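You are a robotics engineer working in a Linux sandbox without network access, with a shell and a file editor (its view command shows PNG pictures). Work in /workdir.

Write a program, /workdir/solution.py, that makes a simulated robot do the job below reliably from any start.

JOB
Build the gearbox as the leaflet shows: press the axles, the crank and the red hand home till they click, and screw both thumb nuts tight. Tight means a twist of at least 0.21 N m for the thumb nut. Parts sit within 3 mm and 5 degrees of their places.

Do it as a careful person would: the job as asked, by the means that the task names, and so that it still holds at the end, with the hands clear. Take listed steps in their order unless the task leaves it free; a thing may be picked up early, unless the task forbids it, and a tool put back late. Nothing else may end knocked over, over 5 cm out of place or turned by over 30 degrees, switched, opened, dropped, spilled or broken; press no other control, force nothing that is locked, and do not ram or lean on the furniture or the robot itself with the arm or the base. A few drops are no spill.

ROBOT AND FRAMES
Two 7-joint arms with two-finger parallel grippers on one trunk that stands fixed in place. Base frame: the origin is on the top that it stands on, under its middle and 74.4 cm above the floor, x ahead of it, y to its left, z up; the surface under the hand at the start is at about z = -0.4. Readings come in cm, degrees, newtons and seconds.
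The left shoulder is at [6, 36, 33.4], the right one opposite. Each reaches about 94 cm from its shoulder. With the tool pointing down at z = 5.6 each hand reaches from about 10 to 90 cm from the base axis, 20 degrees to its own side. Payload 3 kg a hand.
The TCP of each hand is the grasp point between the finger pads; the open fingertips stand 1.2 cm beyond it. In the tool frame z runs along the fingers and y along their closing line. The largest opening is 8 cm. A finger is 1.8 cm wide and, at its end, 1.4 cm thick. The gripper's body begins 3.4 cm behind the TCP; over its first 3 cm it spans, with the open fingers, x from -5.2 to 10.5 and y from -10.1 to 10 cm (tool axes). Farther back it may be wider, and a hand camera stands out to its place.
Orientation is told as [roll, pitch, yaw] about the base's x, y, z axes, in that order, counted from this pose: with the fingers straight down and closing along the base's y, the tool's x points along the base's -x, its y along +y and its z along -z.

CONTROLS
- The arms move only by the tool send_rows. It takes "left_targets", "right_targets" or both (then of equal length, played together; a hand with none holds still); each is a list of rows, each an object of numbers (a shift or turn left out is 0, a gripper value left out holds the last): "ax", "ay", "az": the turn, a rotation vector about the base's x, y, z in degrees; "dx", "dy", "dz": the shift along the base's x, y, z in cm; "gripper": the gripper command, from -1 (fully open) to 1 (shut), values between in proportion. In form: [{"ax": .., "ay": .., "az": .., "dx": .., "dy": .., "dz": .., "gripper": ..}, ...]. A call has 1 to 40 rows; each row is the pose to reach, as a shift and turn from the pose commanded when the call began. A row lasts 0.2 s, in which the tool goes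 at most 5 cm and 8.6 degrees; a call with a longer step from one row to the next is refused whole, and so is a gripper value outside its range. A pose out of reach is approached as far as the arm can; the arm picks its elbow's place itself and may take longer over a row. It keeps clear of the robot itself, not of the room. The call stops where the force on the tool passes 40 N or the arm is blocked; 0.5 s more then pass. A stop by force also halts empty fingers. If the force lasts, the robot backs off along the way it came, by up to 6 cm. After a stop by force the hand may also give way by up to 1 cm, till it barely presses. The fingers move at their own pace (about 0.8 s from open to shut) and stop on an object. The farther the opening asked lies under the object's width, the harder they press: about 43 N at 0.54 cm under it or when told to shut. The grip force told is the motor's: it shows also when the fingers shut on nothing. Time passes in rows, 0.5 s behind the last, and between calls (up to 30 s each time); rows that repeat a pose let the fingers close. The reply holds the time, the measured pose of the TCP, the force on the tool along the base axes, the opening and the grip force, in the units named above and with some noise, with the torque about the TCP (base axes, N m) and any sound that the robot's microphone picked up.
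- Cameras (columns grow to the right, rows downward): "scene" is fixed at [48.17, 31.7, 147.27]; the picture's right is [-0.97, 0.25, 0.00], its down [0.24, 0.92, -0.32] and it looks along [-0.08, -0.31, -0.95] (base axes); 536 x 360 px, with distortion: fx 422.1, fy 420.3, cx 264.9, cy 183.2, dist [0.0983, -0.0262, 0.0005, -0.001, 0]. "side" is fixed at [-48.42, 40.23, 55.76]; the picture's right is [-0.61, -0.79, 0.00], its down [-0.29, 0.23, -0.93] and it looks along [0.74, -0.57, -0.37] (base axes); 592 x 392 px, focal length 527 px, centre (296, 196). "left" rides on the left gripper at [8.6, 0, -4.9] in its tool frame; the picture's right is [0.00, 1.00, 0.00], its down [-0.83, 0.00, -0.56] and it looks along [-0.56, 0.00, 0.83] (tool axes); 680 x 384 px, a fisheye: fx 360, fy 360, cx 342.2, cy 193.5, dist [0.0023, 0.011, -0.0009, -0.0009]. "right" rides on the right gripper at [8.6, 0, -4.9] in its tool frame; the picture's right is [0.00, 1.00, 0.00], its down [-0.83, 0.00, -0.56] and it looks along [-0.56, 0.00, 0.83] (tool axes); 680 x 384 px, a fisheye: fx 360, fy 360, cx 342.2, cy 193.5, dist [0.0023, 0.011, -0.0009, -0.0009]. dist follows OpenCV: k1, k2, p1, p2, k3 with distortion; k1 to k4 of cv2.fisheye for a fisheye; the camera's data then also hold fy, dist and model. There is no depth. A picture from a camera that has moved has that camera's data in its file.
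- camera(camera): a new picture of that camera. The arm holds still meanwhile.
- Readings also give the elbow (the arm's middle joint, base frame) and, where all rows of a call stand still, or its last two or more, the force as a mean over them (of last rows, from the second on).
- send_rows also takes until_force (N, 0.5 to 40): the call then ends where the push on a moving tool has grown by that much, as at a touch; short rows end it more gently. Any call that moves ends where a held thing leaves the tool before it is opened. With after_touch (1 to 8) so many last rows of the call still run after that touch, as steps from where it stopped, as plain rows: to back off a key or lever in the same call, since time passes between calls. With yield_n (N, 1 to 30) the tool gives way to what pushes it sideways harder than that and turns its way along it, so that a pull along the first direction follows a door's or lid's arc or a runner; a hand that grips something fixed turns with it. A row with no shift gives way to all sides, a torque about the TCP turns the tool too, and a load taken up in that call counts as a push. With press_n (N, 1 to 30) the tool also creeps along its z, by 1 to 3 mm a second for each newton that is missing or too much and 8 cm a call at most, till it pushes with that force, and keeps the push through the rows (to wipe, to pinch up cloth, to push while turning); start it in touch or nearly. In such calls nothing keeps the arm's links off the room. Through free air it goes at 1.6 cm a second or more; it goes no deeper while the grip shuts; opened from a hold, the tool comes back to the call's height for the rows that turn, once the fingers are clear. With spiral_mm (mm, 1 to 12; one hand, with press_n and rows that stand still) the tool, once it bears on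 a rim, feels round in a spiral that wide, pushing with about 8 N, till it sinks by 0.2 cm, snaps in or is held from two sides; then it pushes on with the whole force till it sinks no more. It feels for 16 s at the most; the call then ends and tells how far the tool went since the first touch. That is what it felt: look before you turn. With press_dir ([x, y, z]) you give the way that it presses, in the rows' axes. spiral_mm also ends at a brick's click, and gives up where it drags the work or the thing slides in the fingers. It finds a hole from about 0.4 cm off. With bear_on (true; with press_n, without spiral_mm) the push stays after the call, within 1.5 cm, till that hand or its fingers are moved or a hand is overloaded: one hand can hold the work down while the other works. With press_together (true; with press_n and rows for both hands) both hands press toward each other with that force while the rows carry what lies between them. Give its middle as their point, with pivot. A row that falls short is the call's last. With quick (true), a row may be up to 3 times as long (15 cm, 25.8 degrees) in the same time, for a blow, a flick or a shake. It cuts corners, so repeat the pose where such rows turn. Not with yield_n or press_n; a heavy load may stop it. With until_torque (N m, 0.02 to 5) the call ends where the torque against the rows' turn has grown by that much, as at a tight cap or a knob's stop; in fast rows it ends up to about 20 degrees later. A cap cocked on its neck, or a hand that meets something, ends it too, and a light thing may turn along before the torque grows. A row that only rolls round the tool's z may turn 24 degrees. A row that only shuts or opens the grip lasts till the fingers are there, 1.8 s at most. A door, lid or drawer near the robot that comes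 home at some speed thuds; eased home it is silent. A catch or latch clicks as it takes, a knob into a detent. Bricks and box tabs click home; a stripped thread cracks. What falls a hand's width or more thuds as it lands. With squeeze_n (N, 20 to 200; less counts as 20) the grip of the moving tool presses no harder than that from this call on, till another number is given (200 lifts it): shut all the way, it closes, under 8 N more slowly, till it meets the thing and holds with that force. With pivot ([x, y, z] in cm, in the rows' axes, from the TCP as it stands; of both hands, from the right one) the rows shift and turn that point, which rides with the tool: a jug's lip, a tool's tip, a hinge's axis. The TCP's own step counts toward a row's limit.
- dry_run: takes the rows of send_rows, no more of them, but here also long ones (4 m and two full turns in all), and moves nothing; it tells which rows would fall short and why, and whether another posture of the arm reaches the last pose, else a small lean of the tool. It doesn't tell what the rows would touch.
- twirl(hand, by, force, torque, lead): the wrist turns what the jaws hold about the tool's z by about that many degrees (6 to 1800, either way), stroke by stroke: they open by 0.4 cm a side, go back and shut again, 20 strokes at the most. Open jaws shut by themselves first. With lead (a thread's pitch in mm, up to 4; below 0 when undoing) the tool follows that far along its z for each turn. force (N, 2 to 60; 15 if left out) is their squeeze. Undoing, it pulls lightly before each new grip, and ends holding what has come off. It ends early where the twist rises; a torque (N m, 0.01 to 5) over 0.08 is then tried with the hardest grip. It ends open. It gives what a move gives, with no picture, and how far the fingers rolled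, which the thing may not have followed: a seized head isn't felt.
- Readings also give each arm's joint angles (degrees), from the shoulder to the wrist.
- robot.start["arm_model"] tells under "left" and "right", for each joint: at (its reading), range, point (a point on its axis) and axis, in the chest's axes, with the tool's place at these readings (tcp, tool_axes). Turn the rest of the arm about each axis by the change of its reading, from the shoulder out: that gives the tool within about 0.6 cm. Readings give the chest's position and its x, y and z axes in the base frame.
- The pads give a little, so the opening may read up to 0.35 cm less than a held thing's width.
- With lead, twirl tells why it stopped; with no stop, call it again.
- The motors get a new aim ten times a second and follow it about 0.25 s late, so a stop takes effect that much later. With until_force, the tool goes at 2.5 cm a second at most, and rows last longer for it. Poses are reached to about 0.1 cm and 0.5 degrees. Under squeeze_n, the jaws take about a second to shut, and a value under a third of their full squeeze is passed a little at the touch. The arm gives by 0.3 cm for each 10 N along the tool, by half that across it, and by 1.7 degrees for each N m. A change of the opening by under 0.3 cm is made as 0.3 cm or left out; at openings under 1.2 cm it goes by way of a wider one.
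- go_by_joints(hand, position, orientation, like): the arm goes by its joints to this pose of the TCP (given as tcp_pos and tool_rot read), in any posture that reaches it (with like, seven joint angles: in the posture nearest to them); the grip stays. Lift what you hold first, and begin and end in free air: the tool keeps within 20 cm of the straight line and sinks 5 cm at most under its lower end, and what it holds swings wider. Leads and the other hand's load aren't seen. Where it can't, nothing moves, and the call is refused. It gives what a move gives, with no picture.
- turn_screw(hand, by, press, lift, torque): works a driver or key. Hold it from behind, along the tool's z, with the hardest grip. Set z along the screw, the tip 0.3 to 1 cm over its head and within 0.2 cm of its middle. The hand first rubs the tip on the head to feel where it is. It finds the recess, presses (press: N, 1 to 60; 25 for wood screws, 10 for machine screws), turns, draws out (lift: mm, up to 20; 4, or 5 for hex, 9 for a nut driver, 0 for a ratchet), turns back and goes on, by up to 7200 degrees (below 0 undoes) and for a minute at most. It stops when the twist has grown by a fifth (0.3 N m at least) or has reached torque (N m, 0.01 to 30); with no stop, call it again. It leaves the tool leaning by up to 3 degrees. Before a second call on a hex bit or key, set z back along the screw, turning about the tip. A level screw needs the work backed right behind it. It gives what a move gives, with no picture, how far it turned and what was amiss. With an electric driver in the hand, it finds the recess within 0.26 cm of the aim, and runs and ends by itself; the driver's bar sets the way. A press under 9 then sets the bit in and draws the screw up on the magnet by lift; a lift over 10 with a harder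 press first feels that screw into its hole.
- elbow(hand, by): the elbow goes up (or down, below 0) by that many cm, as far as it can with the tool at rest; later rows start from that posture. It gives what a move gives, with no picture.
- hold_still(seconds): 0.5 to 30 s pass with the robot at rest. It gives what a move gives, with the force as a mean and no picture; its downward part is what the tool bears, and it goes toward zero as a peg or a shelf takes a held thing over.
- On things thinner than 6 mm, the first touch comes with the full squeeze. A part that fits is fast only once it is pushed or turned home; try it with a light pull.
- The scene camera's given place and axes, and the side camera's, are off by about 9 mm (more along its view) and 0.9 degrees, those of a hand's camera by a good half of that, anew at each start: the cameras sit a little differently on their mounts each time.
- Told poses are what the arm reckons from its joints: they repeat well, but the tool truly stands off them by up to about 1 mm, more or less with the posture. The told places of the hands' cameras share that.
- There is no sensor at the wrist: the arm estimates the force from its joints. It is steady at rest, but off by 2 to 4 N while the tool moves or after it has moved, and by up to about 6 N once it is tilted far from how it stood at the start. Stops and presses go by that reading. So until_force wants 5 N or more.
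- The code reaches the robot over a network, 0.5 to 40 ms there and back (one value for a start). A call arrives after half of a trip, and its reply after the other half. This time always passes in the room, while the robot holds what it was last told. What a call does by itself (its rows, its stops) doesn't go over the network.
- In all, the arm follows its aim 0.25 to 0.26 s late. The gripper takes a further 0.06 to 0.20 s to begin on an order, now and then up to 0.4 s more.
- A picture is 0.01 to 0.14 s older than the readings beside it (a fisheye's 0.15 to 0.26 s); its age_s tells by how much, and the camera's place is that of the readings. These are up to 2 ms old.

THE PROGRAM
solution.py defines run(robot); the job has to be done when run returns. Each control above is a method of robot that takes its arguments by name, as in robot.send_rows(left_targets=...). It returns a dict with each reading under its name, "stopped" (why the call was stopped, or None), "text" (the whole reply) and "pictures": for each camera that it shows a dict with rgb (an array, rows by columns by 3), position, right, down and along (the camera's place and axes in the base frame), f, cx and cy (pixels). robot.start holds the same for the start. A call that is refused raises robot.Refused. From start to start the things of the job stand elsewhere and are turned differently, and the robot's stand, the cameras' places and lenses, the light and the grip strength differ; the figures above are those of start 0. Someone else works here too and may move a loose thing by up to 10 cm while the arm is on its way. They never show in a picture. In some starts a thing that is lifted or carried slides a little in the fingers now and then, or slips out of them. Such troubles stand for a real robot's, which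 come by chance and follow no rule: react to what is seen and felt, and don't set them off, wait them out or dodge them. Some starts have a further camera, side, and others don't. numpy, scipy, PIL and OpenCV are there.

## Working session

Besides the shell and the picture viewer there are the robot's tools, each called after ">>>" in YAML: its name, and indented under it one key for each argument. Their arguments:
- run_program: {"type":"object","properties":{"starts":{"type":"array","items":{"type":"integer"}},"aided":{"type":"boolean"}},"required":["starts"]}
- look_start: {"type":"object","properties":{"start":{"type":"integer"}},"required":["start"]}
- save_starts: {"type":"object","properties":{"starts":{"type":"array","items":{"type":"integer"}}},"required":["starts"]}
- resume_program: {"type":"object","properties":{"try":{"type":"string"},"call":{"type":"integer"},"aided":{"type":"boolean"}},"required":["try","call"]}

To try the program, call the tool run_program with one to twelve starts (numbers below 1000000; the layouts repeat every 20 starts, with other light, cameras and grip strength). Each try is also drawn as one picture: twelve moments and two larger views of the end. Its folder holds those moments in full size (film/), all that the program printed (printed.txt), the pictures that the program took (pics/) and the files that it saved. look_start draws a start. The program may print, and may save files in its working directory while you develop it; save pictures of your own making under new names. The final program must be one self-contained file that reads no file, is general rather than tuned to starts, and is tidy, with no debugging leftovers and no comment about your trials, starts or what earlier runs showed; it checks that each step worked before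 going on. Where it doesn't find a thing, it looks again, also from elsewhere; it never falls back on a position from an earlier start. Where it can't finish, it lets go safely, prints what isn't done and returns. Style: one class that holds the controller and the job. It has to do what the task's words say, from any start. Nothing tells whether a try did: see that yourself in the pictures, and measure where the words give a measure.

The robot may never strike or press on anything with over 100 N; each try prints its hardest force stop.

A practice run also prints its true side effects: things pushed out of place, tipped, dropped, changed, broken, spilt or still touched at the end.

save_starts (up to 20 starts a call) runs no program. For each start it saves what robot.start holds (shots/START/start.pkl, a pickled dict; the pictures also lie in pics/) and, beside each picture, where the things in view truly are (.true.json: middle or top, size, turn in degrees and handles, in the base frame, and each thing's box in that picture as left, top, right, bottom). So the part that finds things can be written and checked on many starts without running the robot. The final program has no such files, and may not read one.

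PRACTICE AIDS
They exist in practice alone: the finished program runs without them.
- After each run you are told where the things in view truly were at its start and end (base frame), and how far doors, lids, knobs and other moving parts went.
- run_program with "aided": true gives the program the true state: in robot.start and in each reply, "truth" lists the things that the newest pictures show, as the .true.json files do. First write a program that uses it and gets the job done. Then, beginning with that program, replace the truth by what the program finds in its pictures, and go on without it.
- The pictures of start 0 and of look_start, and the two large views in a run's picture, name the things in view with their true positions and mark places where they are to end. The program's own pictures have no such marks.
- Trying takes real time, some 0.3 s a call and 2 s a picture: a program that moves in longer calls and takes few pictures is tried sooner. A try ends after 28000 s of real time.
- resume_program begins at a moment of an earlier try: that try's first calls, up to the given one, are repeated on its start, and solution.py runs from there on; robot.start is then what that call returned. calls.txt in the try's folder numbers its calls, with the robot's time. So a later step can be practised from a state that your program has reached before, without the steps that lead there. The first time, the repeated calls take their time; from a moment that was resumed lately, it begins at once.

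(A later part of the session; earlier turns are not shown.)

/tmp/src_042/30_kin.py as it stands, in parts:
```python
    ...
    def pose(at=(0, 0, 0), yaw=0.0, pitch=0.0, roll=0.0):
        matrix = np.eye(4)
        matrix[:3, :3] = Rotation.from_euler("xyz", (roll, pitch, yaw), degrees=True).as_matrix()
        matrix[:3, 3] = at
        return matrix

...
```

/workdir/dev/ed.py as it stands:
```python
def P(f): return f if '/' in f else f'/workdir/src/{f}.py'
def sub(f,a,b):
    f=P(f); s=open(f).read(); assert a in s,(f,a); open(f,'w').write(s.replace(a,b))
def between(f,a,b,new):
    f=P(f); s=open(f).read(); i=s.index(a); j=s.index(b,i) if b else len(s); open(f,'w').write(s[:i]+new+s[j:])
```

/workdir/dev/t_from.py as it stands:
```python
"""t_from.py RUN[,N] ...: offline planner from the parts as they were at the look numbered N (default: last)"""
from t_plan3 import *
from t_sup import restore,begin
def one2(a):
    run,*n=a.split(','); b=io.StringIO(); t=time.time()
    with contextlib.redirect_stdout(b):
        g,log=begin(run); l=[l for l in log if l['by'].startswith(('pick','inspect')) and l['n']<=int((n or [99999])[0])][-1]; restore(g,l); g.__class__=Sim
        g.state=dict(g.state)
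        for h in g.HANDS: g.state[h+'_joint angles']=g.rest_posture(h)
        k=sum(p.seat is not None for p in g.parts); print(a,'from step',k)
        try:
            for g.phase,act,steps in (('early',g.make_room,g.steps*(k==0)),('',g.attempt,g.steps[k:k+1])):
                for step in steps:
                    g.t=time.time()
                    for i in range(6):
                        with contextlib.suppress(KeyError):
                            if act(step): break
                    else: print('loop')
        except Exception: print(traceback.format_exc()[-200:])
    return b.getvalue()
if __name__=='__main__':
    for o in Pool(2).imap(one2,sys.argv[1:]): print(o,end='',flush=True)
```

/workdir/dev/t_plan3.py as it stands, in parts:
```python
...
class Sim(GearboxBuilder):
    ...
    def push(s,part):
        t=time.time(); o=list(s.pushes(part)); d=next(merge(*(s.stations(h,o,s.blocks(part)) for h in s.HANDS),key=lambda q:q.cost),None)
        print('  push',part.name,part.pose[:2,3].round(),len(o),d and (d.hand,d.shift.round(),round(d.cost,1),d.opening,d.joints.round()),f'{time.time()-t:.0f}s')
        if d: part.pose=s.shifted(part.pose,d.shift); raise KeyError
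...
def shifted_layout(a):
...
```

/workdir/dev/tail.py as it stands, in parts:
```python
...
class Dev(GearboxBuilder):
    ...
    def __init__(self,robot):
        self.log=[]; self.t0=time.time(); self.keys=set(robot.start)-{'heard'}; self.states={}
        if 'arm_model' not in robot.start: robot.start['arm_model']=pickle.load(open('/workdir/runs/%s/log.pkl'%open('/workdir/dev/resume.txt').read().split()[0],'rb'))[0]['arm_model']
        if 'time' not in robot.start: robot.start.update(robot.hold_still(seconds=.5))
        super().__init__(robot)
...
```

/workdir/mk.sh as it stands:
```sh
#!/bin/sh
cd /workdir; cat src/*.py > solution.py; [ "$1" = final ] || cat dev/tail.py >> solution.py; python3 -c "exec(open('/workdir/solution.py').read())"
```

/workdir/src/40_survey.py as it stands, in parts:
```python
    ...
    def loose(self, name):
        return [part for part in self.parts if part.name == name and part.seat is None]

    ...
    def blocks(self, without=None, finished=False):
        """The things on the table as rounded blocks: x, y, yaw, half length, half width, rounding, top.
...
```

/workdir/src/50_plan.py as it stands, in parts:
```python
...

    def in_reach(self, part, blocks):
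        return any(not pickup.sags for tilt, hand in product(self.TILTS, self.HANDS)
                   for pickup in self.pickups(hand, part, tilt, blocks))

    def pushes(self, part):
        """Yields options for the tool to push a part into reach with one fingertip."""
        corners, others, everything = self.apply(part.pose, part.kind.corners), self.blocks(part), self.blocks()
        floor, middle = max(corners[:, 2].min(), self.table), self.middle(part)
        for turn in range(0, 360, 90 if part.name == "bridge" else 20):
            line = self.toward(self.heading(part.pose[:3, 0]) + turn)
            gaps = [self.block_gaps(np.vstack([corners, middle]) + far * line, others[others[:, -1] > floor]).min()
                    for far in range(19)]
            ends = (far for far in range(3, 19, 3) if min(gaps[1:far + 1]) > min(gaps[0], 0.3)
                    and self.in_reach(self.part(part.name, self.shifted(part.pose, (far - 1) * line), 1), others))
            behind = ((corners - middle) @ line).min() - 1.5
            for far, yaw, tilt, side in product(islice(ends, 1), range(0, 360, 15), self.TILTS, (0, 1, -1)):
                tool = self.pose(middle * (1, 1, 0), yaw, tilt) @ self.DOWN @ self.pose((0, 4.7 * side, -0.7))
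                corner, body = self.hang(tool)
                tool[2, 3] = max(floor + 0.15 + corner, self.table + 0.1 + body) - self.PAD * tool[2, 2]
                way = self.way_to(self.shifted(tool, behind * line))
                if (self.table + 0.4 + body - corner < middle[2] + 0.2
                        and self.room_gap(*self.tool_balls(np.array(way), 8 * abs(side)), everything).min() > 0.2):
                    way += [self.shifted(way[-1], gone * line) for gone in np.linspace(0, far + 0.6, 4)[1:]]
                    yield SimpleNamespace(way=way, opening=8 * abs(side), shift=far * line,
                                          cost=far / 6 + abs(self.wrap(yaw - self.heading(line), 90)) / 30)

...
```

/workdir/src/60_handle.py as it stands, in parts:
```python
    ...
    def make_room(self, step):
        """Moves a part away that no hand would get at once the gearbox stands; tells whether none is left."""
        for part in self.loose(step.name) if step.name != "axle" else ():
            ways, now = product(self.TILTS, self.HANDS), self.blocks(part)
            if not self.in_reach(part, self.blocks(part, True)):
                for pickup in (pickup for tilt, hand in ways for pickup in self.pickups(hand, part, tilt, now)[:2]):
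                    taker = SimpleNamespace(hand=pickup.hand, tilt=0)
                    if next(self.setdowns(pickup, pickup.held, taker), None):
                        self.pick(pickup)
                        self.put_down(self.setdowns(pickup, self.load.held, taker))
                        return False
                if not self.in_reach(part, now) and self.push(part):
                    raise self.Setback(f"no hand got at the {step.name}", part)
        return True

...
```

```bash
cd /workdir && python3 - <<'E'
import sys; sys.path.insert(0,'/workdir/dev')
from ed import *
between('60_handle','''            ways, now = product(''','''                    taker = SimpleNamespace(hand=pickup.hand''','''            if not self.in_reach(part, self.blocks(part, True)):
                pickups = sorted(self.all_pickups(part, self.blocks(part)), key=lambda pickup: pickup.cost)
                for pickup in pickups[:8]:
''')
sub('60_handle','if not self.in_reach(part, now) and self.push(part):','if not pickups and self.push(part):')
between('50_plan','''    def in_reach(''','''    def pushes(''','''    def all_pickups(self, part, blocks):
        return (pickup for tilt, hand in product(self.TILTS, self.HANDS) for pickup in self.pickups(hand, part, tilt, blocks))

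    def in_reach(self, part, blocks):
        return any(not pickup.sags for pickup in self.all_pickups(part, blocks))

''')
E
./mk.sh; cd dev;  OMP_NUM_THREADS=1 timeout 570 python3 t_plan3.py 2>&1 | grep -E "base|early|NOWAY|Trace|Error|push" | cut -c1-120; OMP_NUM_THREADS=1 python3 t_from.py 042_start16,160
```

```text
20 base [ 26. -19.] -88 time 39
21 base [29.  3.] -94 time 46
22 base [ 26. -21.] -109 time 40
23 base [31. 15.] -90 time 31
24 base [30. 17.] 77 time 32
25 base [32. 21.] -97 time 34
26 base [20. 12.] -119 time 38
27 base [29. 21.] -81 time 42
  relay early bridge right [39. 21.] tilt 20 w 3.2 c 1.0 -> [54.  0.] up 1.0 c 0.3 1s
28 base [31. 23.] -86 time 37
  relay early bridge right [42. 22.] tilt 0 w 3.2 c 0.6 -> [46.  6.] up 1.0 c 0.1 1s
30 base [31.  9.] -80 time 33
  relay early bridge right [41. 10.] tilt 0 w 3.2 c 0.3 -> [40. 20.] up 1.0 c 1.4 1s
Still running in the background as job /tmp/bash_jobs.1000/71751647dbcf (pid 11544).
```

```bash
cd /workdir/dev; sleep 20; cat /tmp/bash_jobs.1000/71751647dbcf/stdout | tail -3; pkill -f t_plan3; cat > t_x.py <<'E'
from t_plan3 import *
g=shifted_layout('31'); g.phase='early'
for step in g.steps[4:6]:
    g.t=t=time.time()
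    for p in g.loose(step.name): print(p.name,p.pose[:3,3],g.in_reach(p,g.blocks(p,True)),time.time()-t,flush=True)
    break
import cProfile
for p in g.loose('short collar'):
  t=time.time(); n=0
  for o in g.pushes(p): n+=1
  print(n,time.time()-t,flush=True)
E
OMP_NUM_THREADS=1 timeout 500 python3 t_x.py
```

```text
  relay early bridge right [41. 10.] tilt 0 w 3.2 c 0.3 -> [40. 20.] up 1.0 c 1.4 1s
042_start16,160 from step 0
  push bridge [37.  0.] 159 ('left', array([ -0., -12.,   0.]), np.float64(2.3), 8, array([  2.,  22.,  13., 134.,   6.,  64.,  12.])) 2s
short collar [ 8.19  19.014 -0.222] False 1.067431926727295
short collar [13.274 28.127 -0.237] False 2.2999114990234375
1672 18.89016056060791
2306 151.3425440788269
```

>>> run_program:
  starts: [100,101,102,103,104,105,106,107,108,110,111,112]

```text
start 100: the program ran to its end; ended at 2061 s after 1148 calls; force stops 0; side effects: none; picture: runs/043_start100/film.png
truly, at the start (base frame, cm): gearbox base middle [25.8, -18.6, 5.1], turned -89.0 degrees; short brass collar middle [8.0, -50.9, 0.2], turned 122.0 degrees; short brass collar middle [24.2, -38.6, 0.2], turned -50.0 degrees; medium brass collar middle [46.3, -52.8, 0.7], turned 154.0 degrees; tall brass collar middle [22.3, -49.0, 1.3], turned 32.0 degrees; input pinion middle [13.9, -24.0, 3.1], turned -5.0 degrees; double gear middle [38.4, -61.4, 1.8], turned -18.0 degrees; double gear middle [52.9, 24.9, 1.3], turned -179.0 degrees; output gear middle [14.6, -65.0, 2.3], turned 40.0 degrees; pillar sleeve middle [42.7, 25.3, 2.3], turned -112.0 degrees; pillar sleeve middle [34.8, -16.2, 2.3], turned 81.0 degrees; wooden bridge middle [42.3, -17.0, 0.2], turned -85.0 degrees; scale ring middle [59.6,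 -46.7, 0.1], turned -3.0 degrees; steel axle middle [29.8, 15.4, 4.0], turned -147.0 degrees; steel axle middle [32.0, 12.1, 4.0], turned -147.0 degrees; steel axle middle [34.2, 8.7, 4.0], turned -147.0 degrees
truly, at the end (base frame, cm): gearbox base middle [25.7, -18.8, 5.1], turned -89.0 degrees; medium brass collar middle [25.7, -21.5, 2.7], turned 178.0 degrees; tall brass collar middle [25.8, -27.0, 3.3], turned 75.0 degrees; input pinion middle [25.5, -10.6, 6.1], turned 4.0 degrees; double gear middle [25.6, -16.0, 4.8], turned 75.0 degrees; double gear middle [25.7, -21.6, 5.4], turned 55.0 degrees; output gear middle [25.8, -27.0, 7.5], turned 139.0 degrees; pillar sleeve middle [25.9, -33.3, 4.3], turned -116.0 degrees; pillar sleeve middle [25.4, -4.3, 4.3], turned 104.0 degrees; wooden bridge middle [25.6, -18.9, 7.5], turned -89.0 degrees; scale ring middle [25.8, -27.0, 8.5], turned 70.0 degrees; steel axle middle [25.8, -27.0, 4.2], turned -165.0 degrees; steel axle middle [25.7, -21.5, 4.2], turned -129.0 degrees; steel axle middle [25.6, -16.1, 4.2], turned -135.0 degrees; steel axle middle [25.5, -10.6, 4.2], turned -147.0 degrees; thumb nut middle [25.4, -4.3, 8.8], turned 78.0 degrees

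start 101: the program ran to its end; ended at 2121 s after 1145 calls; force stops 2, the hardest at 43 N; side effects: none; picture: runs/043_start101/film.png
truly, at the start (base frame, cm): gearbox base middle [28.7, 2.8, 4.4], turned -94.0 degrees; short brass collar middle [19.1, -37.2, -0.5], turned 37.0 degrees; short brass collar middle [43.3, -41.7, -0.5], turned 104.0 degrees; medium brass collar middle [34.7, -24.3, 0.1], turned 151.0 degrees; tall brass collar middle [16.5, -26.2, 0.6], turned -176.0 degrees; input pinion middle [35.0, 28.5, 2.5], turned 165.0 degrees; double gear middle [12.8, -6.9, 1.2], turned 70.0 degrees; double gear middle [36.4, 47.5, 0.6], turned 23.0 degrees; output gear middle [42.9, -25.6, 1.7], turned -87.0 degrees; pillar sleeve middle [47.4, 5.0, 1.7], turned 85.0 degrees; pillar sleeve middle [10.8, -15.6, 1.7], turned 174.0 degrees; wooden bridge middle [40.5, -3.5, -0.5], turned -93.0 degrees; scale ring middle [29.0, -37.5, -0.5], turned 2.0 degrees; steel axle middle [24.6, 37.6, 3.4], turned -167.0 degrees; steel axle middle [25.5, 33.7, 3.4], turned -167.0 degrees; steel axle middle [26.4, 29.8, 3.4], turned -167.0 degrees
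truly, at the end (base frame, cm): gearbox base middle [28.7, 2.7, 4.4], turned -94.0 degrees; medium brass collar middle [28.5, -0.1, 2.1], turned -172.0 degrees; tall brass collar middle [28.1, -5.5, 2.6], turned 141.0 degrees; input pinion middle [29.3, 10.9, 5.5], turned -168.0 degrees; double gear middle [28.9, 5.4, 4.2], turned 107.0 degrees; double gear middle [28.5, 0.0, 4.7], turned -12.0 degrees; output gear middle [28.1, -5.5, 6.9], turned -77.0 degrees; pillar sleeve middle [29.8, 17.2, 3.7], turned 82.0 degrees; pillar sleeve middle [27.5, -11.7, 3.7], turned -161.0 degrees; wooden bridge middle [28.7, 2.7, 6.9], turned -94.0 degrees; scale ring middle [28.1, -5.5, 7.8], turned 78.0 degrees; steel axle middle [28.1, -5.5, 3.6], turned -99.0 degrees; steel axle middle [28.5, 0.0, 3.6], turned 82.0 degrees; steel axle middle [29.3, 10.8, 3.6], turned 130.0 degrees; steel axle middle [28.9, 5.4, 3.6], turned 114.0 degrees; thumb nut middle [27.6, -11.8, 8.2], turned 8.0 degrees

start 102: the program ran to its end; ended at 1958 s after 1089 calls; force stops 0; side effects: none; picture: runs/043_start102/film.png
truly, at the start (base frame, cm): gearbox base middle [26.7, -31.2, 5.3], turned -109.0 degrees; short brass collar middle [44.2, -45.8, 0.4], turned 85.0 degrees; short brass collar middle [59.0, -52.9, 0.4], turned 158.0 degrees; medium brass collar middle [45.0, -41.4, 0.9], turned 14.0 degrees; tall brass collar middle [32.8, -62.7, 1.5], turned -60.0 degrees; input pinion middle [26.9, -0.8, 3.3], turned 46.0 degrees; double gear middle [18.7, -63.2, 2.0], turned 48.0 degrees; double gear middle [47.4, 5.2, 1.5], turned 88.0 degrees; output gear middle [38.6, -76.9, 2.5], turned -134.0 degrees; pillar sleeve middle [52.7, -34.0, 2.5],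 turned -114.0 degrees; pillar sleeve middle [46.6, -56.4, 2.5], turned 135.0 degrees; wooden bridge middle [42.8, -21.9, 0.4], turned -91.0 degrees; scale ring middle [34.9, -54.0, 0.3], turned 145.0 degrees; steel axle middle [17.5, 1.5, 4.2], turned -176.0 degrees; steel axle middle [17.8, -2.5, 4.2], turned -176.0 degrees; steel axle middle [18.0, -6.5, 4.2], turned -176.0 degrees
truly, at the end (base frame, cm): gearbox base middle [26.5, -31.3, 5.3], turned -110.0 degrees; short brass collar middle [29.3, -23.7, 2.4], turned -143.0 degrees; medium brass collar middle [25.5, -33.9, 2.9], turned 44.0 degrees; tall brass collar middle [23.7, -39.0, 3.5], turned -33.0 degrees; input pinion middle [29.3, -23.6, 6.3], turned -122.0 degrees; double gear middle [27.4, -28.7, 5.0], turned 74.0 degrees; double gear middle [25.6, -33.9, 5.6], turned 99.0 degrees; output gear middle [23.7, -39.1, 7.7], turned -81.0 degrees; pillar sleeve middle [21.5, -45.0, 4.5], turned -131.0 degrees; pillar sleeve middle [31.4, -17.7, 4.5], turned -160.0 degrees; wooden bridge middle [26.5, -31.4, 7.7], turned -110.0 degrees; scale ring middle [23.7, -39.1, 8.7], turned -156.0 degrees; steel axle middle [23.7, -39.1, 4.4], turned -127.0 degrees; steel axle middle [25.6, -33.9, 4.4], turned -138.0 degrees; steel axle middle [27.4, -28.8, 4.4], turned -126.0 degrees; steel axle middle [29.3, -23.6, 4.4], turned 160.0 degrees

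start 103: the program ran to its end; ended at 1581 s after 927 calls; force stops 0; side effects: none; picture: runs/043_start103/film.png
truly, at the start (base frame, cm): gearbox base middle [30.6, 15.5, 5.2], turned -90.0 degrees; short brass collar middle [27.1, -5.3, 0.3], turned 91.0 degrees; short brass collar middle [31.8, -12.1, 0.3], turned -19.0 degrees; medium brass collar middle [15.0, 15.3, 0.8], turned 174.0 degrees; tall brass collar middle [35.9, -34.9, 1.4], turned -66.0 degrees; input pinion middle [52.6, 29.9, 3.2], turned -142.0 degrees; double gear middle [40.0, -13.2, 1.9], turned 19.0 degrees; double gear middle [7.1, 52.0, 1.4], turned -153.0 degrees; output gear middle [46.1, -24.4, 2.4], turned 13.0 degrees; pillar sleeve middle [48.9, 46.9, 2.5], turned 0.0 degrees; pillar sleeve middle [38.9, 13.7, 2.5], turned -69.0 degrees; wooden bridge middle [43.9, 19.5, 0.3], turned -91.0 degrees; scale ring middle [54.8, -12.8, 0.2], turned 128.0 degrees; steel axle middle [27.1, 50.5, 4.1], turned -177.0 degrees; steel axle middle [27.2, 46.5, 4.1], turned -177.0 degrees; steel axle middle [27.4, 42.5, 4.1], turned -177.0 degrees
truly, at the end (base frame, cm): gearbox base middle [30.6, 15.5, 5.2], turned -90.0 degrees; medium brass collar middle [30.5, 12.8, 2.8], turned 152.0 degrees; tall brass collar middle [30.5, 7.3, 3.4], turned -11.0 degrees; input pinion middle [30.7, 23.7, 6.2], turned -169.0 degrees; double gear middle [30.6, 18.2, 4.9], turned 23.0 degrees; double gear middle [30.5, 12.8, 5.5], turned 123.0 degrees; output gear middle [30.6, 7.3, 7.6], turned 88.0 degrees; pillar sleeve middle [30.4, 1.0, 4.5], turned -79.0 degrees; pillar sleeve middle [30.7, 30.0, 4.5], turned -44.0 degrees; wooden bridge middle [30.6, 15.5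, 7.6], turned -91.0 degrees; scale ring middle [30.6, 7.3, 8.6], turned -172.0 degrees; steel axle middle [30.7, 23.7, 4.3], turned 120.0 degrees; steel axle middle [30.6, 18.3, 4.3], turned 122.0 degrees; steel axle middle [30.6, 12.8, 4.3], turned 117.0 degrees; steel axle middle [30.6, 7.3, 4.3], turned -91.0 degrees; thumb nut middle [30.7, 30.0, 8.9], turned -21.0 degrees

start 104: the program ran to its end; ended at 1598 s after 891 calls; force stops 0; side effects: none; picture: runs/043_start104/film.png
truly, at the start (base frame, cm): gearbox base middle [29.8, 16.9, 5.0], turned 77.0 degrees; short brass collar middle [20.5, -31.4, 0.1], turned -161.0 degrees; short brass collar middle [48.2, -7.8, 0.1], turned -118.0 degrees; medium brass collar middle [33.2, -29.4, 0.6], turned 142.0 degrees; tall brass collar middle [32.5, -7.6, 1.2], turned -2.0 degrees; input pinion middle [50.5, 16.6, 3.0], turned 115.0 degrees; double gear middle [22.4, -8.2, 1.7], turned 47.0 degrees; double gear middle [28.0, 48.8, 1.2], turned 65.0 degrees; output gear middle [11.7, -23.5, 2.2], turned -120.0 degrees; pillar sleeve middle [54.3, 55.3, 2.3], turned -96.0 degrees; pillar sleeve middle [36.9, -16.3, 2.3], turned -117.0 degrees; wooden bridge middle [42.1, 13.3, 0.1], turned -96.0 degrees; scale ring middle [44.7, -22.2, 0.0], turned -10.0 degrees; steel axle middle [40.1, 49.7, 3.9], turned 168.0 degrees; steel axle middle [39.3, 45.8, 3.9], turned 168.0 degrees; steel axle middle [38.5, 41.8, 3.9], turned 168.0 degrees
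truly, at the end (base frame, cm): gearbox base middle [29.7, 17.1, 5.0], turned 77.0 degrees; short brass collar middle [29.1, 14.5, 2.1], turned 163.0 degrees; short brass collar middle [27.9, 9.1, 2.1], turned -123.0 degrees; medium brass collar middle [30.4, 19.8, 2.6], turned 124.0 degrees; tall brass collar middle [31.6, 25.1, 3.2], turned 1.0 degrees; input pinion middle [27.9, 9.2, 6.0], turned 164.0 degrees; double gear middle [29.1, 14.5, 4.7], turned 95.0 degrees; double gear middle [30.4, 19.8, 5.3], turned -10.0 degrees; output gear middle [31.6, 25.1, 7.4], turned -177.0 degrees; pillar sleeve middle [26.4, 3.0, 4.3], turned 176.0 degrees; pillar sleeve middle [33.1, 31.3, 4.3], turned -145.0 degrees; wooden bridge middle [29.8, 17.2, 7.4], turned -103.0 degrees; scale ring middle [31.6, 25.1, 8.4], turned 22.0 degrees; steel axle middle [30.4, 19.8, 4.1], turned 126.0 degrees; steel axle middle [31.6, 25.1, 4.1], turned 123.0 degrees; steel axle middle [29.1, 14.4, 4.1], turned 90.0 degrees

start 105: the program ran to its end; ended at 1617 s after 902 calls; force stops 0; side effects: none; picture: runs/043_start105/film.png
truly, at the start (base frame, cm): gearbox base middle [32.2, 21.3, 4.5], turned -97.0 degrees; short brass collar middle [33.5, -16.3, -0.4], turned 73.0 degrees; short brass collar middle [20.8, 26.0, -0.4], turned 25.0 degrees; medium brass collar middle [59.3, 7.0, 0.2], turned -9.0 degrees; tall brass collar middle [9.4, 20.1, 0.7], turned -91.0 degrees; input pinion middle [30.8, 70.8, 2.6], turned -78.0 degrees; double gear middle [29.7, -2.3, 1.3], turned -81.0 degrees; double gear middle [38.7, 60.5, 0.7], turned -52.0 degrees; output gear middle [10.4, -10.5, 1.8], turned -178.0 degrees; pillar sleeve middle [51.1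, 57.9, 1.8], turned -26.0 degrees; pillar sleeve middle [21.5, -15.4, 1.8], turned -165.0 degrees; wooden bridge middle [45.5, 23.5, -0.4], turned -94.0 degrees; scale ring middle [47.0, -11.0, -0.4], turned 14.0 degrees; steel axle middle [14.2, 64.5, 3.5], turned -146.0 degrees; steel axle middle [16.4, 61.2, 3.5], turned -146.0 degrees; steel axle middle [18.6, 57.9, 3.5], turned -146.0 degrees
truly, at the end (base frame, cm): gearbox base middle [32.3, 21.2, 4.5], turned -98.0 degrees; short brass collar middle [32.7, 23.9, 1.6], turned -29.0 degrees; medium brass collar middle [31.9, 18.5, 2.2], turned 27.0 degrees; tall brass collar middle [31.1, 13.1, 2.7], turned -167.0 degrees; input pinion middle [33.4, 29.3, 5.6], turned -144.0 degrees; double gear middle [32.6, 23.9, 4.3], turned -62.0 degrees; double gear middle [32.0, 18.5, 4.8], turned -113.0 degrees; output gear middle [31.2, 13.2, 7.0], turned -137.0 degrees; pillar sleeve middle [34.3, 35.6, 3.8], turned -85.0 degrees; pillar sleeve middle [30.2, 6.8, 3.8], turned 175.0 degrees; wooden bridge middle [32.3, 21.3, 7.0], turned -98.0 degrees; scale ring middle [31.2, 13.2, 7.9], turned 66.0 degrees; steel axle middle [31.2, 13.1, 3.7], turned 160.0 degrees; steel axle middle [31.9, 18.5, 3.7], turned 171.0 degrees; steel axle middle [32.7, 23.9, 3.7], turned -173.0 degrees; steel axle middle [33.4, 29.3, 3.7], turned -142.0 degrees

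start 106: the program ran to its end; ended at 1783 s after 990 calls; force stops 0; side effects: none; picture: runs/043_start106/film.png
truly, at the start (base frame, cm): gearbox base middle [19.6, 12.1, 5.3], turned -118.0 degrees; short brass collar middle [38.1, -25.6, 0.4], turned -90.0 degrees; short brass collar middle [42.9, -19.9, 0.4], turned 76.0 degrees; medium brass collar middle [38.0, 10.9, 1.0], turned 25.0 degrees; tall brass collar middle [49.2, -30.2, 1.5], turned 88.0 degrees; input pinion middle [55.2, 49.9, 3.4], turned 165.0 degrees; double gear middle [8.1, -19.8, 2.1], turned 163.0 degrees; double gear middle [33.9, 65.1, 1.5], turned -68.0 degrees; output gear middle [41.5, -12.9, 2.6], turned -102.0 degrees; pillar sleeve middle [56.2, 59.1, 2.6], turned -168.0 degrees; pillar sleeve middle [36.7, -3.7, 2.6], turned 35.0 degrees; wooden bridge middle [44.8, 20.8, 0.4], turned -93.0 degrees; scale ring middle [53.1, -14.5, 0.4], turned 15.0 degrees; steel axle middle [30.1, 48.1, 4.3], turned 160.0 degrees; steel axle middle [28.8, 44.4, 4.3], turned 160.0 degrees; steel axle middle [27.4, 40.6, 4.3], turned 160.0 degrees
truly, at the end (base frame, cm): gearbox base middle [19.7, 12.0, 5.3], turned -119.0 degrees; short brass collar middle [21.0, 14.3, 2.4], turned 48.0 degrees; short brass collar middle [23.6, 19.1, 2.4], turned 137.0 degrees; medium brass collar middle [18.3, 9.5, 3.0], turned 30.0 degrees; tall brass collar middle [15.7, 4.8, 3.5], turned 24.0 degrees; input pinion middle [23.6, 19.1, 6.4], turned -85.0 degrees; double gear middle [21.0, 14.4, 5.1], turned 16.0 degrees; double gear middle [18.3, 9.6, 5.6], turned -115.0 degrees; output gear middle [15.7, 4.8, 7.8], turned -74.0 degrees; pillar sleeve middle [26.7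, 24.6, 4.6], turned 142.0 degrees; pillar sleeve middle [12.6, -0.7, 4.6], turned 34.0 degrees; wooden bridge middle [19.6, 12.0, 7.8], turned -119.0 degrees; scale ring middle [15.7, 4.8, 8.8], turned 54.0 degrees; steel axle middle [23.6, 19.1, 4.5], turned 89.0 degrees; steel axle middle [21.0, 14.3, 4.5], turned 75.0 degrees; steel axle middle [18.3, 9.6, 4.5], turned 137.0 degrees

start 107: the program ran to its end; ended at 1230 s after 466 calls; force stops 0; side effects: none; picture: runs/043_start107/film.png
truly, at the start (base frame, cm): gearbox base middle [29.2, 21.3, 4.9], turned -81.0 degrees; short brass collar middle [13.4, -21.5, 0.0], turned 66.0 degrees; short brass collar middle [17.5, -11.2, 0.0], turned 35.0 degrees; medium brass collar middle [47.9, -9.4, 0.6], turned 106.0 degrees; tall brass collar middle [29.9, -17.3, 1.1], turned 20.0 degrees; input pinion middle [25.1, 62.2, 3.0], turned 40.0 degrees; double gear middle [12.5, 13.3, 1.7], turned 141.0 degrees; double gear middle [12.1, 47.3, 1.1], turned -78.0 degrees; output gear middle [31.4, -5.2, 2.2], turned 25.0 degrees; pillar sleeve middle [46.3, 22.6, 2.2], turned -2.0 degrees; pillar sleeve middle [50.3, 7.8, 2.2], turned -138.0 degrees; wooden bridge middle [39.2, 21.4, 0.0], turned -88.0 degrees; scale ring middle [41.5, -3.3, 0.0], turned 41.0 degrees; steel axle middle [25.6, 54.4, 3.9], turned -170.0 degrees; steel axle middle [26.3, 50.5, 3.9], turned -170.0 degrees; steel axle middle [27.0, 46.5, 3.9], turned -170.0 degrees
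truly, at the end (base frame, cm): gearbox base middle [29.2, 21.3, 4.9], turned -81.0 degrees; short brass collar middle [16.2, -33.2, 0.0], turned 56.0 degrees; short brass collar middle [27.9, 29.3, 2.0], turned 75.0 degrees; medium brass collar middle [47.9, -9.4, 0.6], turned 106.0 degrees; tall brass collar middle [29.9, -17.3, 1.1], turned 20.0 degrees; input pinion middle [25.1, 62.2, 3.0], turned 40.0 degrees; double gear middle [12.5, 13.3, 1.7], turned 141.0 degrees; double gear middle [12.1, 47.3, 1.1], turned -78.0 degrees; output gear middle [31.4, -5.2, 2.2], turned 25.0 degrees; pillar sleeve middle [46.3, 22.6, 2.2], turned -2.0 degrees; pillar sleeve middle [50.3, 7.8, 2.2], turned -138.0 degrees; wooden bridge middle [54.0, -2.0, 0.0], turned 152.0 degrees; scale ring middle [41.5, -3.3, 0.0], turned 41.0 degrees; steel axle middle [27.9, 29.3, 4.1], turned 114.0 degrees; steel axle middle [28.7, 23.9, 4.1], turned 130.0 degrees; steel axle middle [29.6, 18.5, 4.1], turned 129.0 degrees

start 108: the program ran to its end; ended at 1729 s after 1002 calls; force stops 0; side effects: none; picture: runs/043_start108/film.png
truly, at the start (base frame, cm): gearbox base middle [30.5, 22.8, 4.5], turned -86.0 degrees; short brass collar middle [46.6, 22.4, -0.4], turned 160.0 degrees; short brass collar middle [39.2, -6.3, -0.4], turned 17.0 degrees; medium brass collar middle [27.2, -30.8, 0.1], turned -151.0 degrees; tall brass collar middle [21.5, 11.6, 0.7], turned 9.0 degrees; input pinion middle [5.2, 55.0, 2.5], turned -116.0 degrees; double gear middle [37.5, -15.9, 1.2], turned -140.0 degrees; double gear middle [42.8, 53.8, 0.7], turned -94.0 degrees; output gear middle [16.4, -12.8, 1.7], turned 85.0 degrees; pillar sleeve middle [50.4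, 37.1, 1.8], turned 77.0 degrees; pillar sleeve middle [24.3, -13.3, 1.8], turned -163.0 degrees; wooden bridge middle [41.5, 21.5, -0.4], turned -87.0 degrees; scale ring middle [52.1, -7.4, -0.5], turned 164.0 degrees; steel axle middle [28.1, 55.6, 3.4], turned -167.0 degrees; steel axle middle [28.9, 51.7, 3.4], turned -167.0 degrees; steel axle middle [29.8, 47.8, 3.4], turned -167.0 degrees
truly, at the end (base frame, cm): gearbox base middle [30.5, 22.8, 4.5], turned -86.0 degrees; short brass collar middle [29.9, 30.9, 1.6], turned -149.0 degrees; short brass collar middle [30.4, 25.5, 1.6], turned -21.0 degrees; medium brass collar middle [30.8, 20.1, 2.1], turned -154.0 degrees; tall brass collar middle [31.1, 14.7, 2.7], turned 0.0 degrees; input pinion middle [30.0, 31.0, 5.5], turned -151.0 degrees; double gear middle [30.4, 25.5, 4.2], turned -113.0 degrees; double gear middle [30.8, 20.0, 4.8], turned -134.0 degrees; output gear middle [31.1, 14.6, 6.9], turned 162.0 degrees; pillar sleeve middle [31.6, 8.3, 3.8], turned -18.0 degrees; pillar sleeve middle [29.5, 37.3, 3.8], turned -101.0 degrees; wooden bridge middle [30.5, 22.8, 7.0], turned -86.0 degrees; scale ring middle [31.1, 14.6, 7.9], turned -171.0 degrees; steel axle middle [29.9, 30.9, 3.6], turned 140.0 degrees; steel axle middle [30.3, 25.5, 3.6], turned 143.0 degrees; steel axle middle [30.7, 20.1, 3.6], turned 127.0 degrees

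start 110: the program ran to its end; ended at 1692 s after 918 calls; force stops 0; side effects: none; picture: runs/043_start110/film.png
truly, at the start (base frame, cm): gearbox base middle [31.2, 8.6, 4.4], turned -80.0 degrees; short brass collar middle [32.6, -13.4, -0.5], turned -131.0 degrees; short brass collar middle [17.5, 20.5, -0.5], turned 146.0 degrees; medium brass collar middle [58.5, -25.0, 0.1], turned 107.0 degrees; tall brass collar middle [20.3, 2.8, 0.6], turned 133.0 degrees; input pinion middle [45.9, 26.5, 2.5], turned -102.0 degrees; double gear middle [9.4, 8.7, 1.2], turned -10.0 degrees; double gear middle [42.6, 39.4, 0.6], turned -84.0 degrees; output gear middle [40.4, -36.9, 1.7], turned -12.0 degrees; pillar sleeve middle [53.1, 19.2, 1.7], turned -18.0 degrees; pillar sleeve middle [48.3, -6.8, 1.7], turned 49.0 degrees; wooden bridge middle [41.5, 9.7, -0.5], turned -85.0 degrees; scale ring middle [47.4, -15.6, -0.5], turned -177.0 degrees; steel axle middle [26.3, 47.2, 3.4], turned -161.0 degrees; steel axle middle [27.6, 43.4, 3.4], turned -161.0 degrees; steel axle middle [29.0, 39.7, 3.4], turned -161.0 degrees
truly, at the end (base frame, cm): gearbox base middle [31.3, 8.6, 4.4], turned -80.0 degrees; short brass collar middle [30.8, 11.3, 1.5], turned 112.0 degrees; medium brass collar middle [31.7, 5.8, 2.1], turned 104.0 degrees; tall brass collar middle [32.6, 0.5, 2.6], turned 122.0 degrees; input pinion middle [29.9, 16.6, 5.5], turned -103.0 degrees; double gear middle [30.8, 11.3, 4.2], turned 22.0 degrees; double gear middle [31.7, 5.8, 4.7], turned -87.0 degrees; output gear middle [32.6, 0.5, 6.9], turned 45.0 degrees; pillar sleeve middle [33.6, -5.7, 3.7], turned -26.0 degrees; pillar sleeve middle [28.9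, 22.8, 3.7], turned 50.0 degrees; wooden bridge middle [31.3, 8.5, 6.9], turned 100.0 degrees; scale ring middle [32.6, 0.5, 7.8], turned -124.0 degrees; steel axle middle [31.7, 5.9, 3.6], turned 114.0 degrees; steel axle middle [32.6, 0.5, 3.6], turned 129.0 degrees; steel axle middle [30.8, 11.3, 3.6], turned -67.0 degrees; steel axle middle [29.9, 16.6, 3.6], turned -63.0 degrees

start 111: the program ran to its end; ended at 1657 s after 939 calls; force stops 0; side effects: none; picture: runs/043_start111/film.png
truly, at the start (base frame, cm): gearbox base middle [29.9, -17.8, 5.0], turned -85.0 degrees; short brass collar middle [19.0, -23.6, 0.1], turned -62.0 degrees; short brass collar middle [21.8, -33.6, 0.1], turned 10.0 degrees; medium brass collar middle [29.8, -68.3, 0.7], turned -110.0 degrees; tall brass collar middle [24.0, -38.5, 1.2], turned 25.0 degrees; input pinion middle [17.1, 23.3, 3.1], turned -89.0 degrees; double gear middle [36.4, -43.1, 1.8], turned 8.0 degrees; double gear middle [12.5, -2.1, 1.2], turned -43.0 degrees; output gear middle [44.7, -54.6, 2.3], turned 75.0 degrees; pillar sleeve middle [23.9, 16.1, 2.3], turned -19.0 degrees; pillar sleeve middle [39.5, -63.3, 2.3], turned -98.0 degrees; wooden bridge middle [46.9, -14.0, 0.1], turned -71.0 degrees; scale ring middle [67.2, -36.6, 0.1], turned -100.0 degrees; steel axle middle [33.5, 16.2, 4.0], turned 172.0 degrees; steel axle middle [32.9, 12.2, 4.0], turned 172.0 degrees; steel axle middle [32.4, 8.3, 4.0], turned 172.0 degrees
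truly, at the end (base frame, cm): gearbox base middle [29.9, -17.8, 5.0], turned -85.0 degrees; short brass collar middle [29.7, -15.1, 2.1], turned -27.0 degrees; short brass collar middle [29.3, -9.7, 2.1], turned -173.0 degrees; tall brass collar middle [30.6, -25.9, 3.2], turned 84.0 degrees; input pinion middle [29.3, -9.7, 6.1], turned -107.0 degrees; double gear middle [29.8, -15.1, 4.8], turned 2.0 degrees; double gear middle [30.2, -20.6, 5.3], turned -22.0 degrees; output gear middle [30.7, -25.9, 7.5], turned 123.0 degrees; pillar sleeve middle [31.1, -32.2, 4.3], turned -46.0 degrees; pillar sleeve middle [28.8, -3.4, 4.3], turned -17.0 degrees; wooden bridge middle [29.9, -17.9, 7.5], turned -85.0 degrees; scale ring middle [30.7, -25.9, 8.5], turned 10.0 degrees; steel axle middle [29.7, -15.1, 4.2], turned 107.0 degrees; steel axle middle [30.2, -20.5, 4.2], turned 88.0 degrees; steel axle middle [30.6, -26.0, 4.2], turned 139.0 degrees; steel axle middle [29.3, -9.7, 4.2], turned 106.0 degrees

start 112: the program ran to its end; ended at 1826 s after 1074 calls; force stops 0; side effects: none; picture: runs/043_start112/film.png
truly, at the start (base frame, cm): gearbox base middle [31.9, 24.2, 4.5], turned -95.0 degrees; short brass collar middle [21.3, 24.3, -0.4], turned 175.0 degrees; short brass collar middle [39.7, 20.4, -0.4], turned -72.0 degrees; medium brass collar middle [20.2, 15.0, 0.1], turned 175.0 degrees; tall brass collar middle [60.0, -5.1, 0.7], turned 31.0 degrees; input pinion middle [7.2, 49.1, 2.5], turned 171.0 degrees; double gear middle [19.6, -14.5, 1.2], turned 69.0 degrees; double gear middle [47.9, 67.8, 0.7], turned -73.0 degrees; output gear middle [6.6, 11.5, 1.7], turned -86.0 degrees; pillar sleeve middle [33.2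, 53.2, 1.8], turned 60.0 degrees; pillar sleeve middle [16.7, 27.3, 1.8], turned 103.0 degrees; wooden bridge middle [46.5, 15.3, -0.4], turned 76.0 degrees; scale ring middle [46.1, -11.8, -0.5], turned 14.0 degrees; steel axle middle [28.0, 61.2, 3.4], turned 177.0 degrees; steel axle middle [27.8, 57.2, 3.4], turned 177.0 degrees; steel axle middle [27.5, 53.2, 3.4], turned 177.0 degrees
truly, at the end (base frame, cm): gearbox base middle [31.8, 24.2, 4.5], turned -95.0 degrees; short brass collar middle [32.0, 26.9, 1.6], turned -127.0 degrees; short brass collar middle [32.5, 32.3, 1.6], turned -64.0 degrees; medium brass collar middle [31.6, 21.4, 2.1], turned 174.0 degrees; tall brass collar middle [31.1, 16.0, 2.7], turned 85.0 degrees; input pinion middle [32.5, 32.3, 5.5], turned 128.0 degrees; double gear middle [32.0, 26.9, 4.2], turned 93.0 degrees; double gear middle [31.6, 21.5, 4.8], turned -141.0 degrees; output gear middle [31.1, 16.1, 6.9], turned -43.0 degrees; pillar sleeve middle [32.9, 38.6, 3.8], turned 43.0 degrees; pillar sleeve middle [30.6, 9.8, 3.8], turned 92.0 degrees; wooden bridge middle [31.9, 24.2, 6.9], turned 85.0 degrees; scale ring middle [31.2, 16.0, 7.9], turned 54.0 degrees; steel axle middle [32.5, 32.3, 3.6], turned 113.0 degrees; steel axle middle [32.0, 26.9, 3.6], turned 133.0 degrees; steel axle middle [31.6, 21.5, 3.6], turned 98.0 degrees
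```

```bash
cd /workdir && cat > dev/ov.sh <<'E'
#!/bin/sh
for d in /workdir/runs/$1_*; do echo "== $(basename $d) snaps $(grep -c snap $d/printed.txt) $(grep -o "'heard': '[a-z ,]*" $d/printed.txt | grep -v snap | cut -c11- | sort | uniq -c | xargs)"; grep -E "^Setback|^Stopped|^The gear|Traceback|DROP|located" $d/printed.txt | sed 's/  */ /g; s/Setback: //' | cut -c1-120 | uniq -c | sed 's/^ *1 //' | head -${2:-24}; done
E
sh dev/ov.sh 043
```

```text
== 043_start100 snaps 5 1 thud
the base is not where it was.
 located base [ 25.77 -18.65 -0.34] -> [ 25.75 -18.66 -0.34] up 1.0 belief 0.86
the nut slipped.
 located nut [53.3 12.33 6.66] -> [65.73 9.71 -0.54] up 1.0 belief 0.91
no hand got at the nut.
 located nut [56.97 7.63 -0.54] -> [69.72 17.04 -0.55] up 1.0 belief 0.9
the arm did not get there.
The gearbox is built.
== 043_start101 snaps 6 1 thud
the bridge sits 8 mm high.
the nut slipped.
 located nut [52.93 34.39 15.12] -> [52.69 16.72 0.66] up -1.0 belief 0.98
the fingers missed the nut.
 located nut [43.81 13.45 0.96] -> [44.45 12.46 -0.94] up 1.0 belief 0.97
the fingers missed the crank.
 located crank [10.91 26.15 0.16] -> [10.92 26.21 0.16] up 0.0 belief 0.94
the fingers missed the crank.
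 located crank [10.9 26.12 0.16] -> [10.9 26.21 0.16] up 0.0 belief 0.94
the fingers missed the crank.
 located crank [10.92 26.16 0.16] -> [10.92 26.21 0.16] up 0.0 belief 0.92
the fingers missed the crank.
 located crank [10.9 26.13 0.16] -> [10.92 26.21 0.16] up 0.0 belief 0.94
the fingers missed the crank.
 located crank [10.92 26.13 0.16] -> [10.92 26.2 0.16] up 0.0 belief 0.92
the fingers missed the crank.
 located crank [10.91 26.12 0.16] -> [10.91 26.22 0.16] up 0.0 belief 0.94
the crank slipped.
 located crank [41.91 19.81 -0.96] -> [41.73 20.31 -0.96] up 1.0 belief 0.94
The gearbox is built.
== 043_start102 snaps 6 1 thud
the tall collar slipped.
 located tall collar [ 32.8 -62.72 2.85] -> [ 34.07 -64.1 -0.18] up 1.0 belief 0.91
the green gear slipped.
 located green gear [ 40.44 -78.92 5.92] -> [ 45.03 -65.08 -0.24] up 1.0 belief 0.9
the base is not where it was.
 located base [ 26.64 -31.25 -0.18] -> [ 26.63 -31.32 -0.18] up 1.0 belief 0.72
the base is not where it was.
 located base [ 26.65 -31.23 -0.18] -> [ 26.65 -31.28 -0.18] up 1.0 belief 0.86
the crank is not where it was.
 located crank [ 48. -16. -0.18] -> [49.11 -7.27 -0.14] up 1.0 belief 0.96
The gearbox is built.
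== 043_start103 snaps 6 
the pinion is not where it was.
 located pinion [52.63 29.84 -0.19] -> [50.53 38.88 -0.22] up 1.0 belief 0.9
The gearbox is built.
== 043_start104 snaps 6 
The gearbox is built.
== 043_start105 snaps 6 
The gearbox is built.
== 043_start106 snaps 6 
the medium collar slipped.
 located medium collar [38. 10.89 -0.03] -> [37.96 11.1 -0.03] up 1.0 belief 0.89
the fingers missed the tall collar.
 located tall collar [ 49.15 -30.28 -0.04] -> [ 56.71 -36.35 -0.04] up 1.0 belief 0.91
The gearbox is built.
== 043_start107 snaps 4 
the short collar slipped.
 located short collar [ 17.57 -11.23 2.5 ] -> [ 19.11 -12.36 -0.46] up 1.0 belief 0.95
the fingers missed the short collar.
 located short collar [ 13.49 -21.52 -0.44] -> [ 13.02 -27.18 -0.45] up 1.0 belief 0.91
no hand got at the short collar.
 located short collar [ 15.5 -28.88 -0.45] -> [ 14.47 -29.08 -0.45] up 1.0 belief 0.88
no hand got at the short collar.
 located short collar [ 14.47 -29.08 -0.45] -> [ 14.48 -29.05 -0.45] up 1.0 belief 0.89
no hand got at the short collar.
 located short collar [ 17.97 -33.93 -0.45] -> [ 16.27 -33.2 -0.45] up 1.0 belief 0.89
no hand got at the short collar.
 located short collar [ 16.27 -33.2 -0.45] -> [ 16.27 -33.19 -0.45] up 1.0 belief 0.89
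no hand got at the short collar.
 located short collar [ 16.27 -33.19 -0.45] -> [ 16.28 -33.23 -0.45] up 1.0 belief 0.89
no hand got at the short collar.
 located short collar [ 16.28 -33.23 -0.45] -> [ 16.28 -33.2 -0.45] up 1.0 belief 0.88
no hand got at the short collar.
 located short collar [ 16.28 -33.2 -0.45] -> [ 16.26 -33.18 -0.45] up 1.0 belief 0.89
no hand got at the short collar.
 located short collar [ 16.26 -33.18 -0.45] -> [ 16.28 -33.21 -0.45] up 1.0 belief 0.9
no hand got at the short collar.
 located short collar [ 16.28 -33.21 -0.45] -> [ 16.29 -33.21 -0.45] up 1.0 belief 0.9
no hand got at the short collar.
 located short collar [ 16.29 -33.21 -0.45] -> [ 16.28 -33.22 -0.45] up 1.0 belief 0.9
== 043_start108 snaps 6 
the base is not where it was.
 located bridge [46. 6. -0.82] -> [46.09 5.94 -0.82] up 1.0 belief 0.94
 located base [30.56 22.72 -0.82] -> [30.57 22.7 -0.82] up 1.0 belief 0.92
The gearbox is built.
== 043_start110 snaps 6 
the blue gear slipped.
 located blue gear [42.35 39.38 -0.91] -> [42.56 38.62 -0.91] up 1.0 belief 0.91
the nut slipped.
 located nut [11.63 20.71 2.09] -> [ 6.76 15.92 -1.11] up 1.0 belief 0.94
the nut slipped.
 located nut [ 10.87 -11.99 -0.87] -> [ 10.79 -12.01 -0.87] up 1.0 belief 0.98
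The gearbox is built.
== 043_start111 snaps 6 
The gearbox is built.
== 043_start112 snaps 6 
The gearbox is built.
```

```bash
cd /workdir && grep -E "^STEP (0|1|2|3|4|16|17|18|19) |snap|  feel" runs/043_start100/printed.txt | sed 's/  */ /g' | awk '/snap/{print $1,"snap";next}{print $1,$2,$3,$4,$5}' | xargs -d'\n' printf '%s | '; echo; cat dev/fresh_dry.py; cat dev/patch.py; head -c 1500 dev/t_dry2.py
```

```text
feel 0 2.0 -> 0.022 | STEP 0 # 97 axle | #117 snap | STEP 1 # 119 axle | #140 snap | STEP 2 # 142 axle | #160 snap | STEP 3 # 162 axle | #180 snap | STEP 4 # 182 short | feel -8.175 9.85 -> 0.03 | feel -2.725 7.3 -> 0.059 | feel 2.725 7.3 -> 0.02 | feel 8.175 10.5 -> 0.068 | feel -14.48 7.35 -> 0.03 | feel 14.48 7.35 -> 0.06 | feel 0.0 8.35 -> 0.059 | feel 8.175 9.25 -> 0.02 | STEP 16 # 592 nut | feel -14.48 9.95 -> 0.78 | feel -14.48 9.95 -> 0.0 | STEP 17 # 785 nut | feel 14.48 9.95 -> 0.828 | feel 14.48 9.95 -> 0.828 | feel 14.48 9.95 -> 0.108 | STEP 18 # 1023 crank | #1083 snap | STEP 19 # 1085 red | feel 8.175 11.12 -> 0.09 | 
import pickle
self.steps=[]; R=[]
def dry(h,bearing,pitch,z):
    a=self.shoulder[h]*(1,1,0)+self.toward(bearing)*24+(0,0,z); b=a-self.toward(bearing)*16
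    T=self.pose(a,bearing+180*(pitch<0),pitch)@self.DOWN
    hi=self.shifted(T,self.toward(bearing)*4+(0,0,13))
    s=next(self.stations(h,[SimpleNamespace(way=[hi],cost=0)],self.scene(h),self.opening(h)),None)
    if not s or not self.travel(h,s.joints): print('no station',bearing,pitch); return
    P=[T]+[self.shifted(T,(b-a)*(k+40)/78) for k in range(39)]
    rows=[dict(zip(("dx","dy","dz","ax","ay","az"),self.difference(p,self.aim[h]).tolist())) for p in P]
    r=self.robot.dry_run(**{h+'_targets':rows}); print('DRY',h,bearing,pitch,r['text'][r['text'].find('('):][:200])
    R.append((h,P,self.joints(h),bearing,pitch,{k:v for k,v in r.items() if k!='pictures'}))
self.park('right'); self.grip('left',2.6)
for bearing in (-135,-110,-90,-70,-50,-25,0,25,50,90):
    for pitch in (20,35,50,62,-24): dry('left',bearing,pitch,1.)
    dry('left',bearing,45,5.); dry('left',bearing,45,10.)
pickle.dump(R,open('dry.pkl','wb'))
from why import *
import re
g,log=load('032_start31'); g.walls=np.array([[1,0,-500.]]); g.margin[:]=99
for h,P,J,b,pi,r in pickle.load(open('/workdir/runs/032_start31/dry.pkl','rb')):
    m=re.search(r'\(row (\d+): ([^;]*)',r['text']); k=int(m[1])-2 if m else 39; k=max(k,0)
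    j=J
    for p in P[:k+1]:
        n=g.nearest_posture(h,p,j); j=n if n is not None else j
    fr=g.frames(h,j); a=g.arm_balls(fr); t=g.tool_balls(np.array([P[k]]),2.6); ob=g.robot_balls(h,j); L=g.ARM[:,0]
    gap=lambda x,B: g.ball_gap(*x,B[:,:3],B[:,3])[0]
    print(b,pi,P[k][2,3],'r %.1f'%g.apart(P[k][:3,3],g.shoulder[h]),(m[2] if m else 'free')[-22:],'l0 %.1f l12 %.1f wr %.1f'%(gap(t,ob[:2]),gap(t,ob[2:11]),gap((a[0][:,L>=5],a[1][L>=5]),ob[:11])),j[[1,3,5]].round())
```

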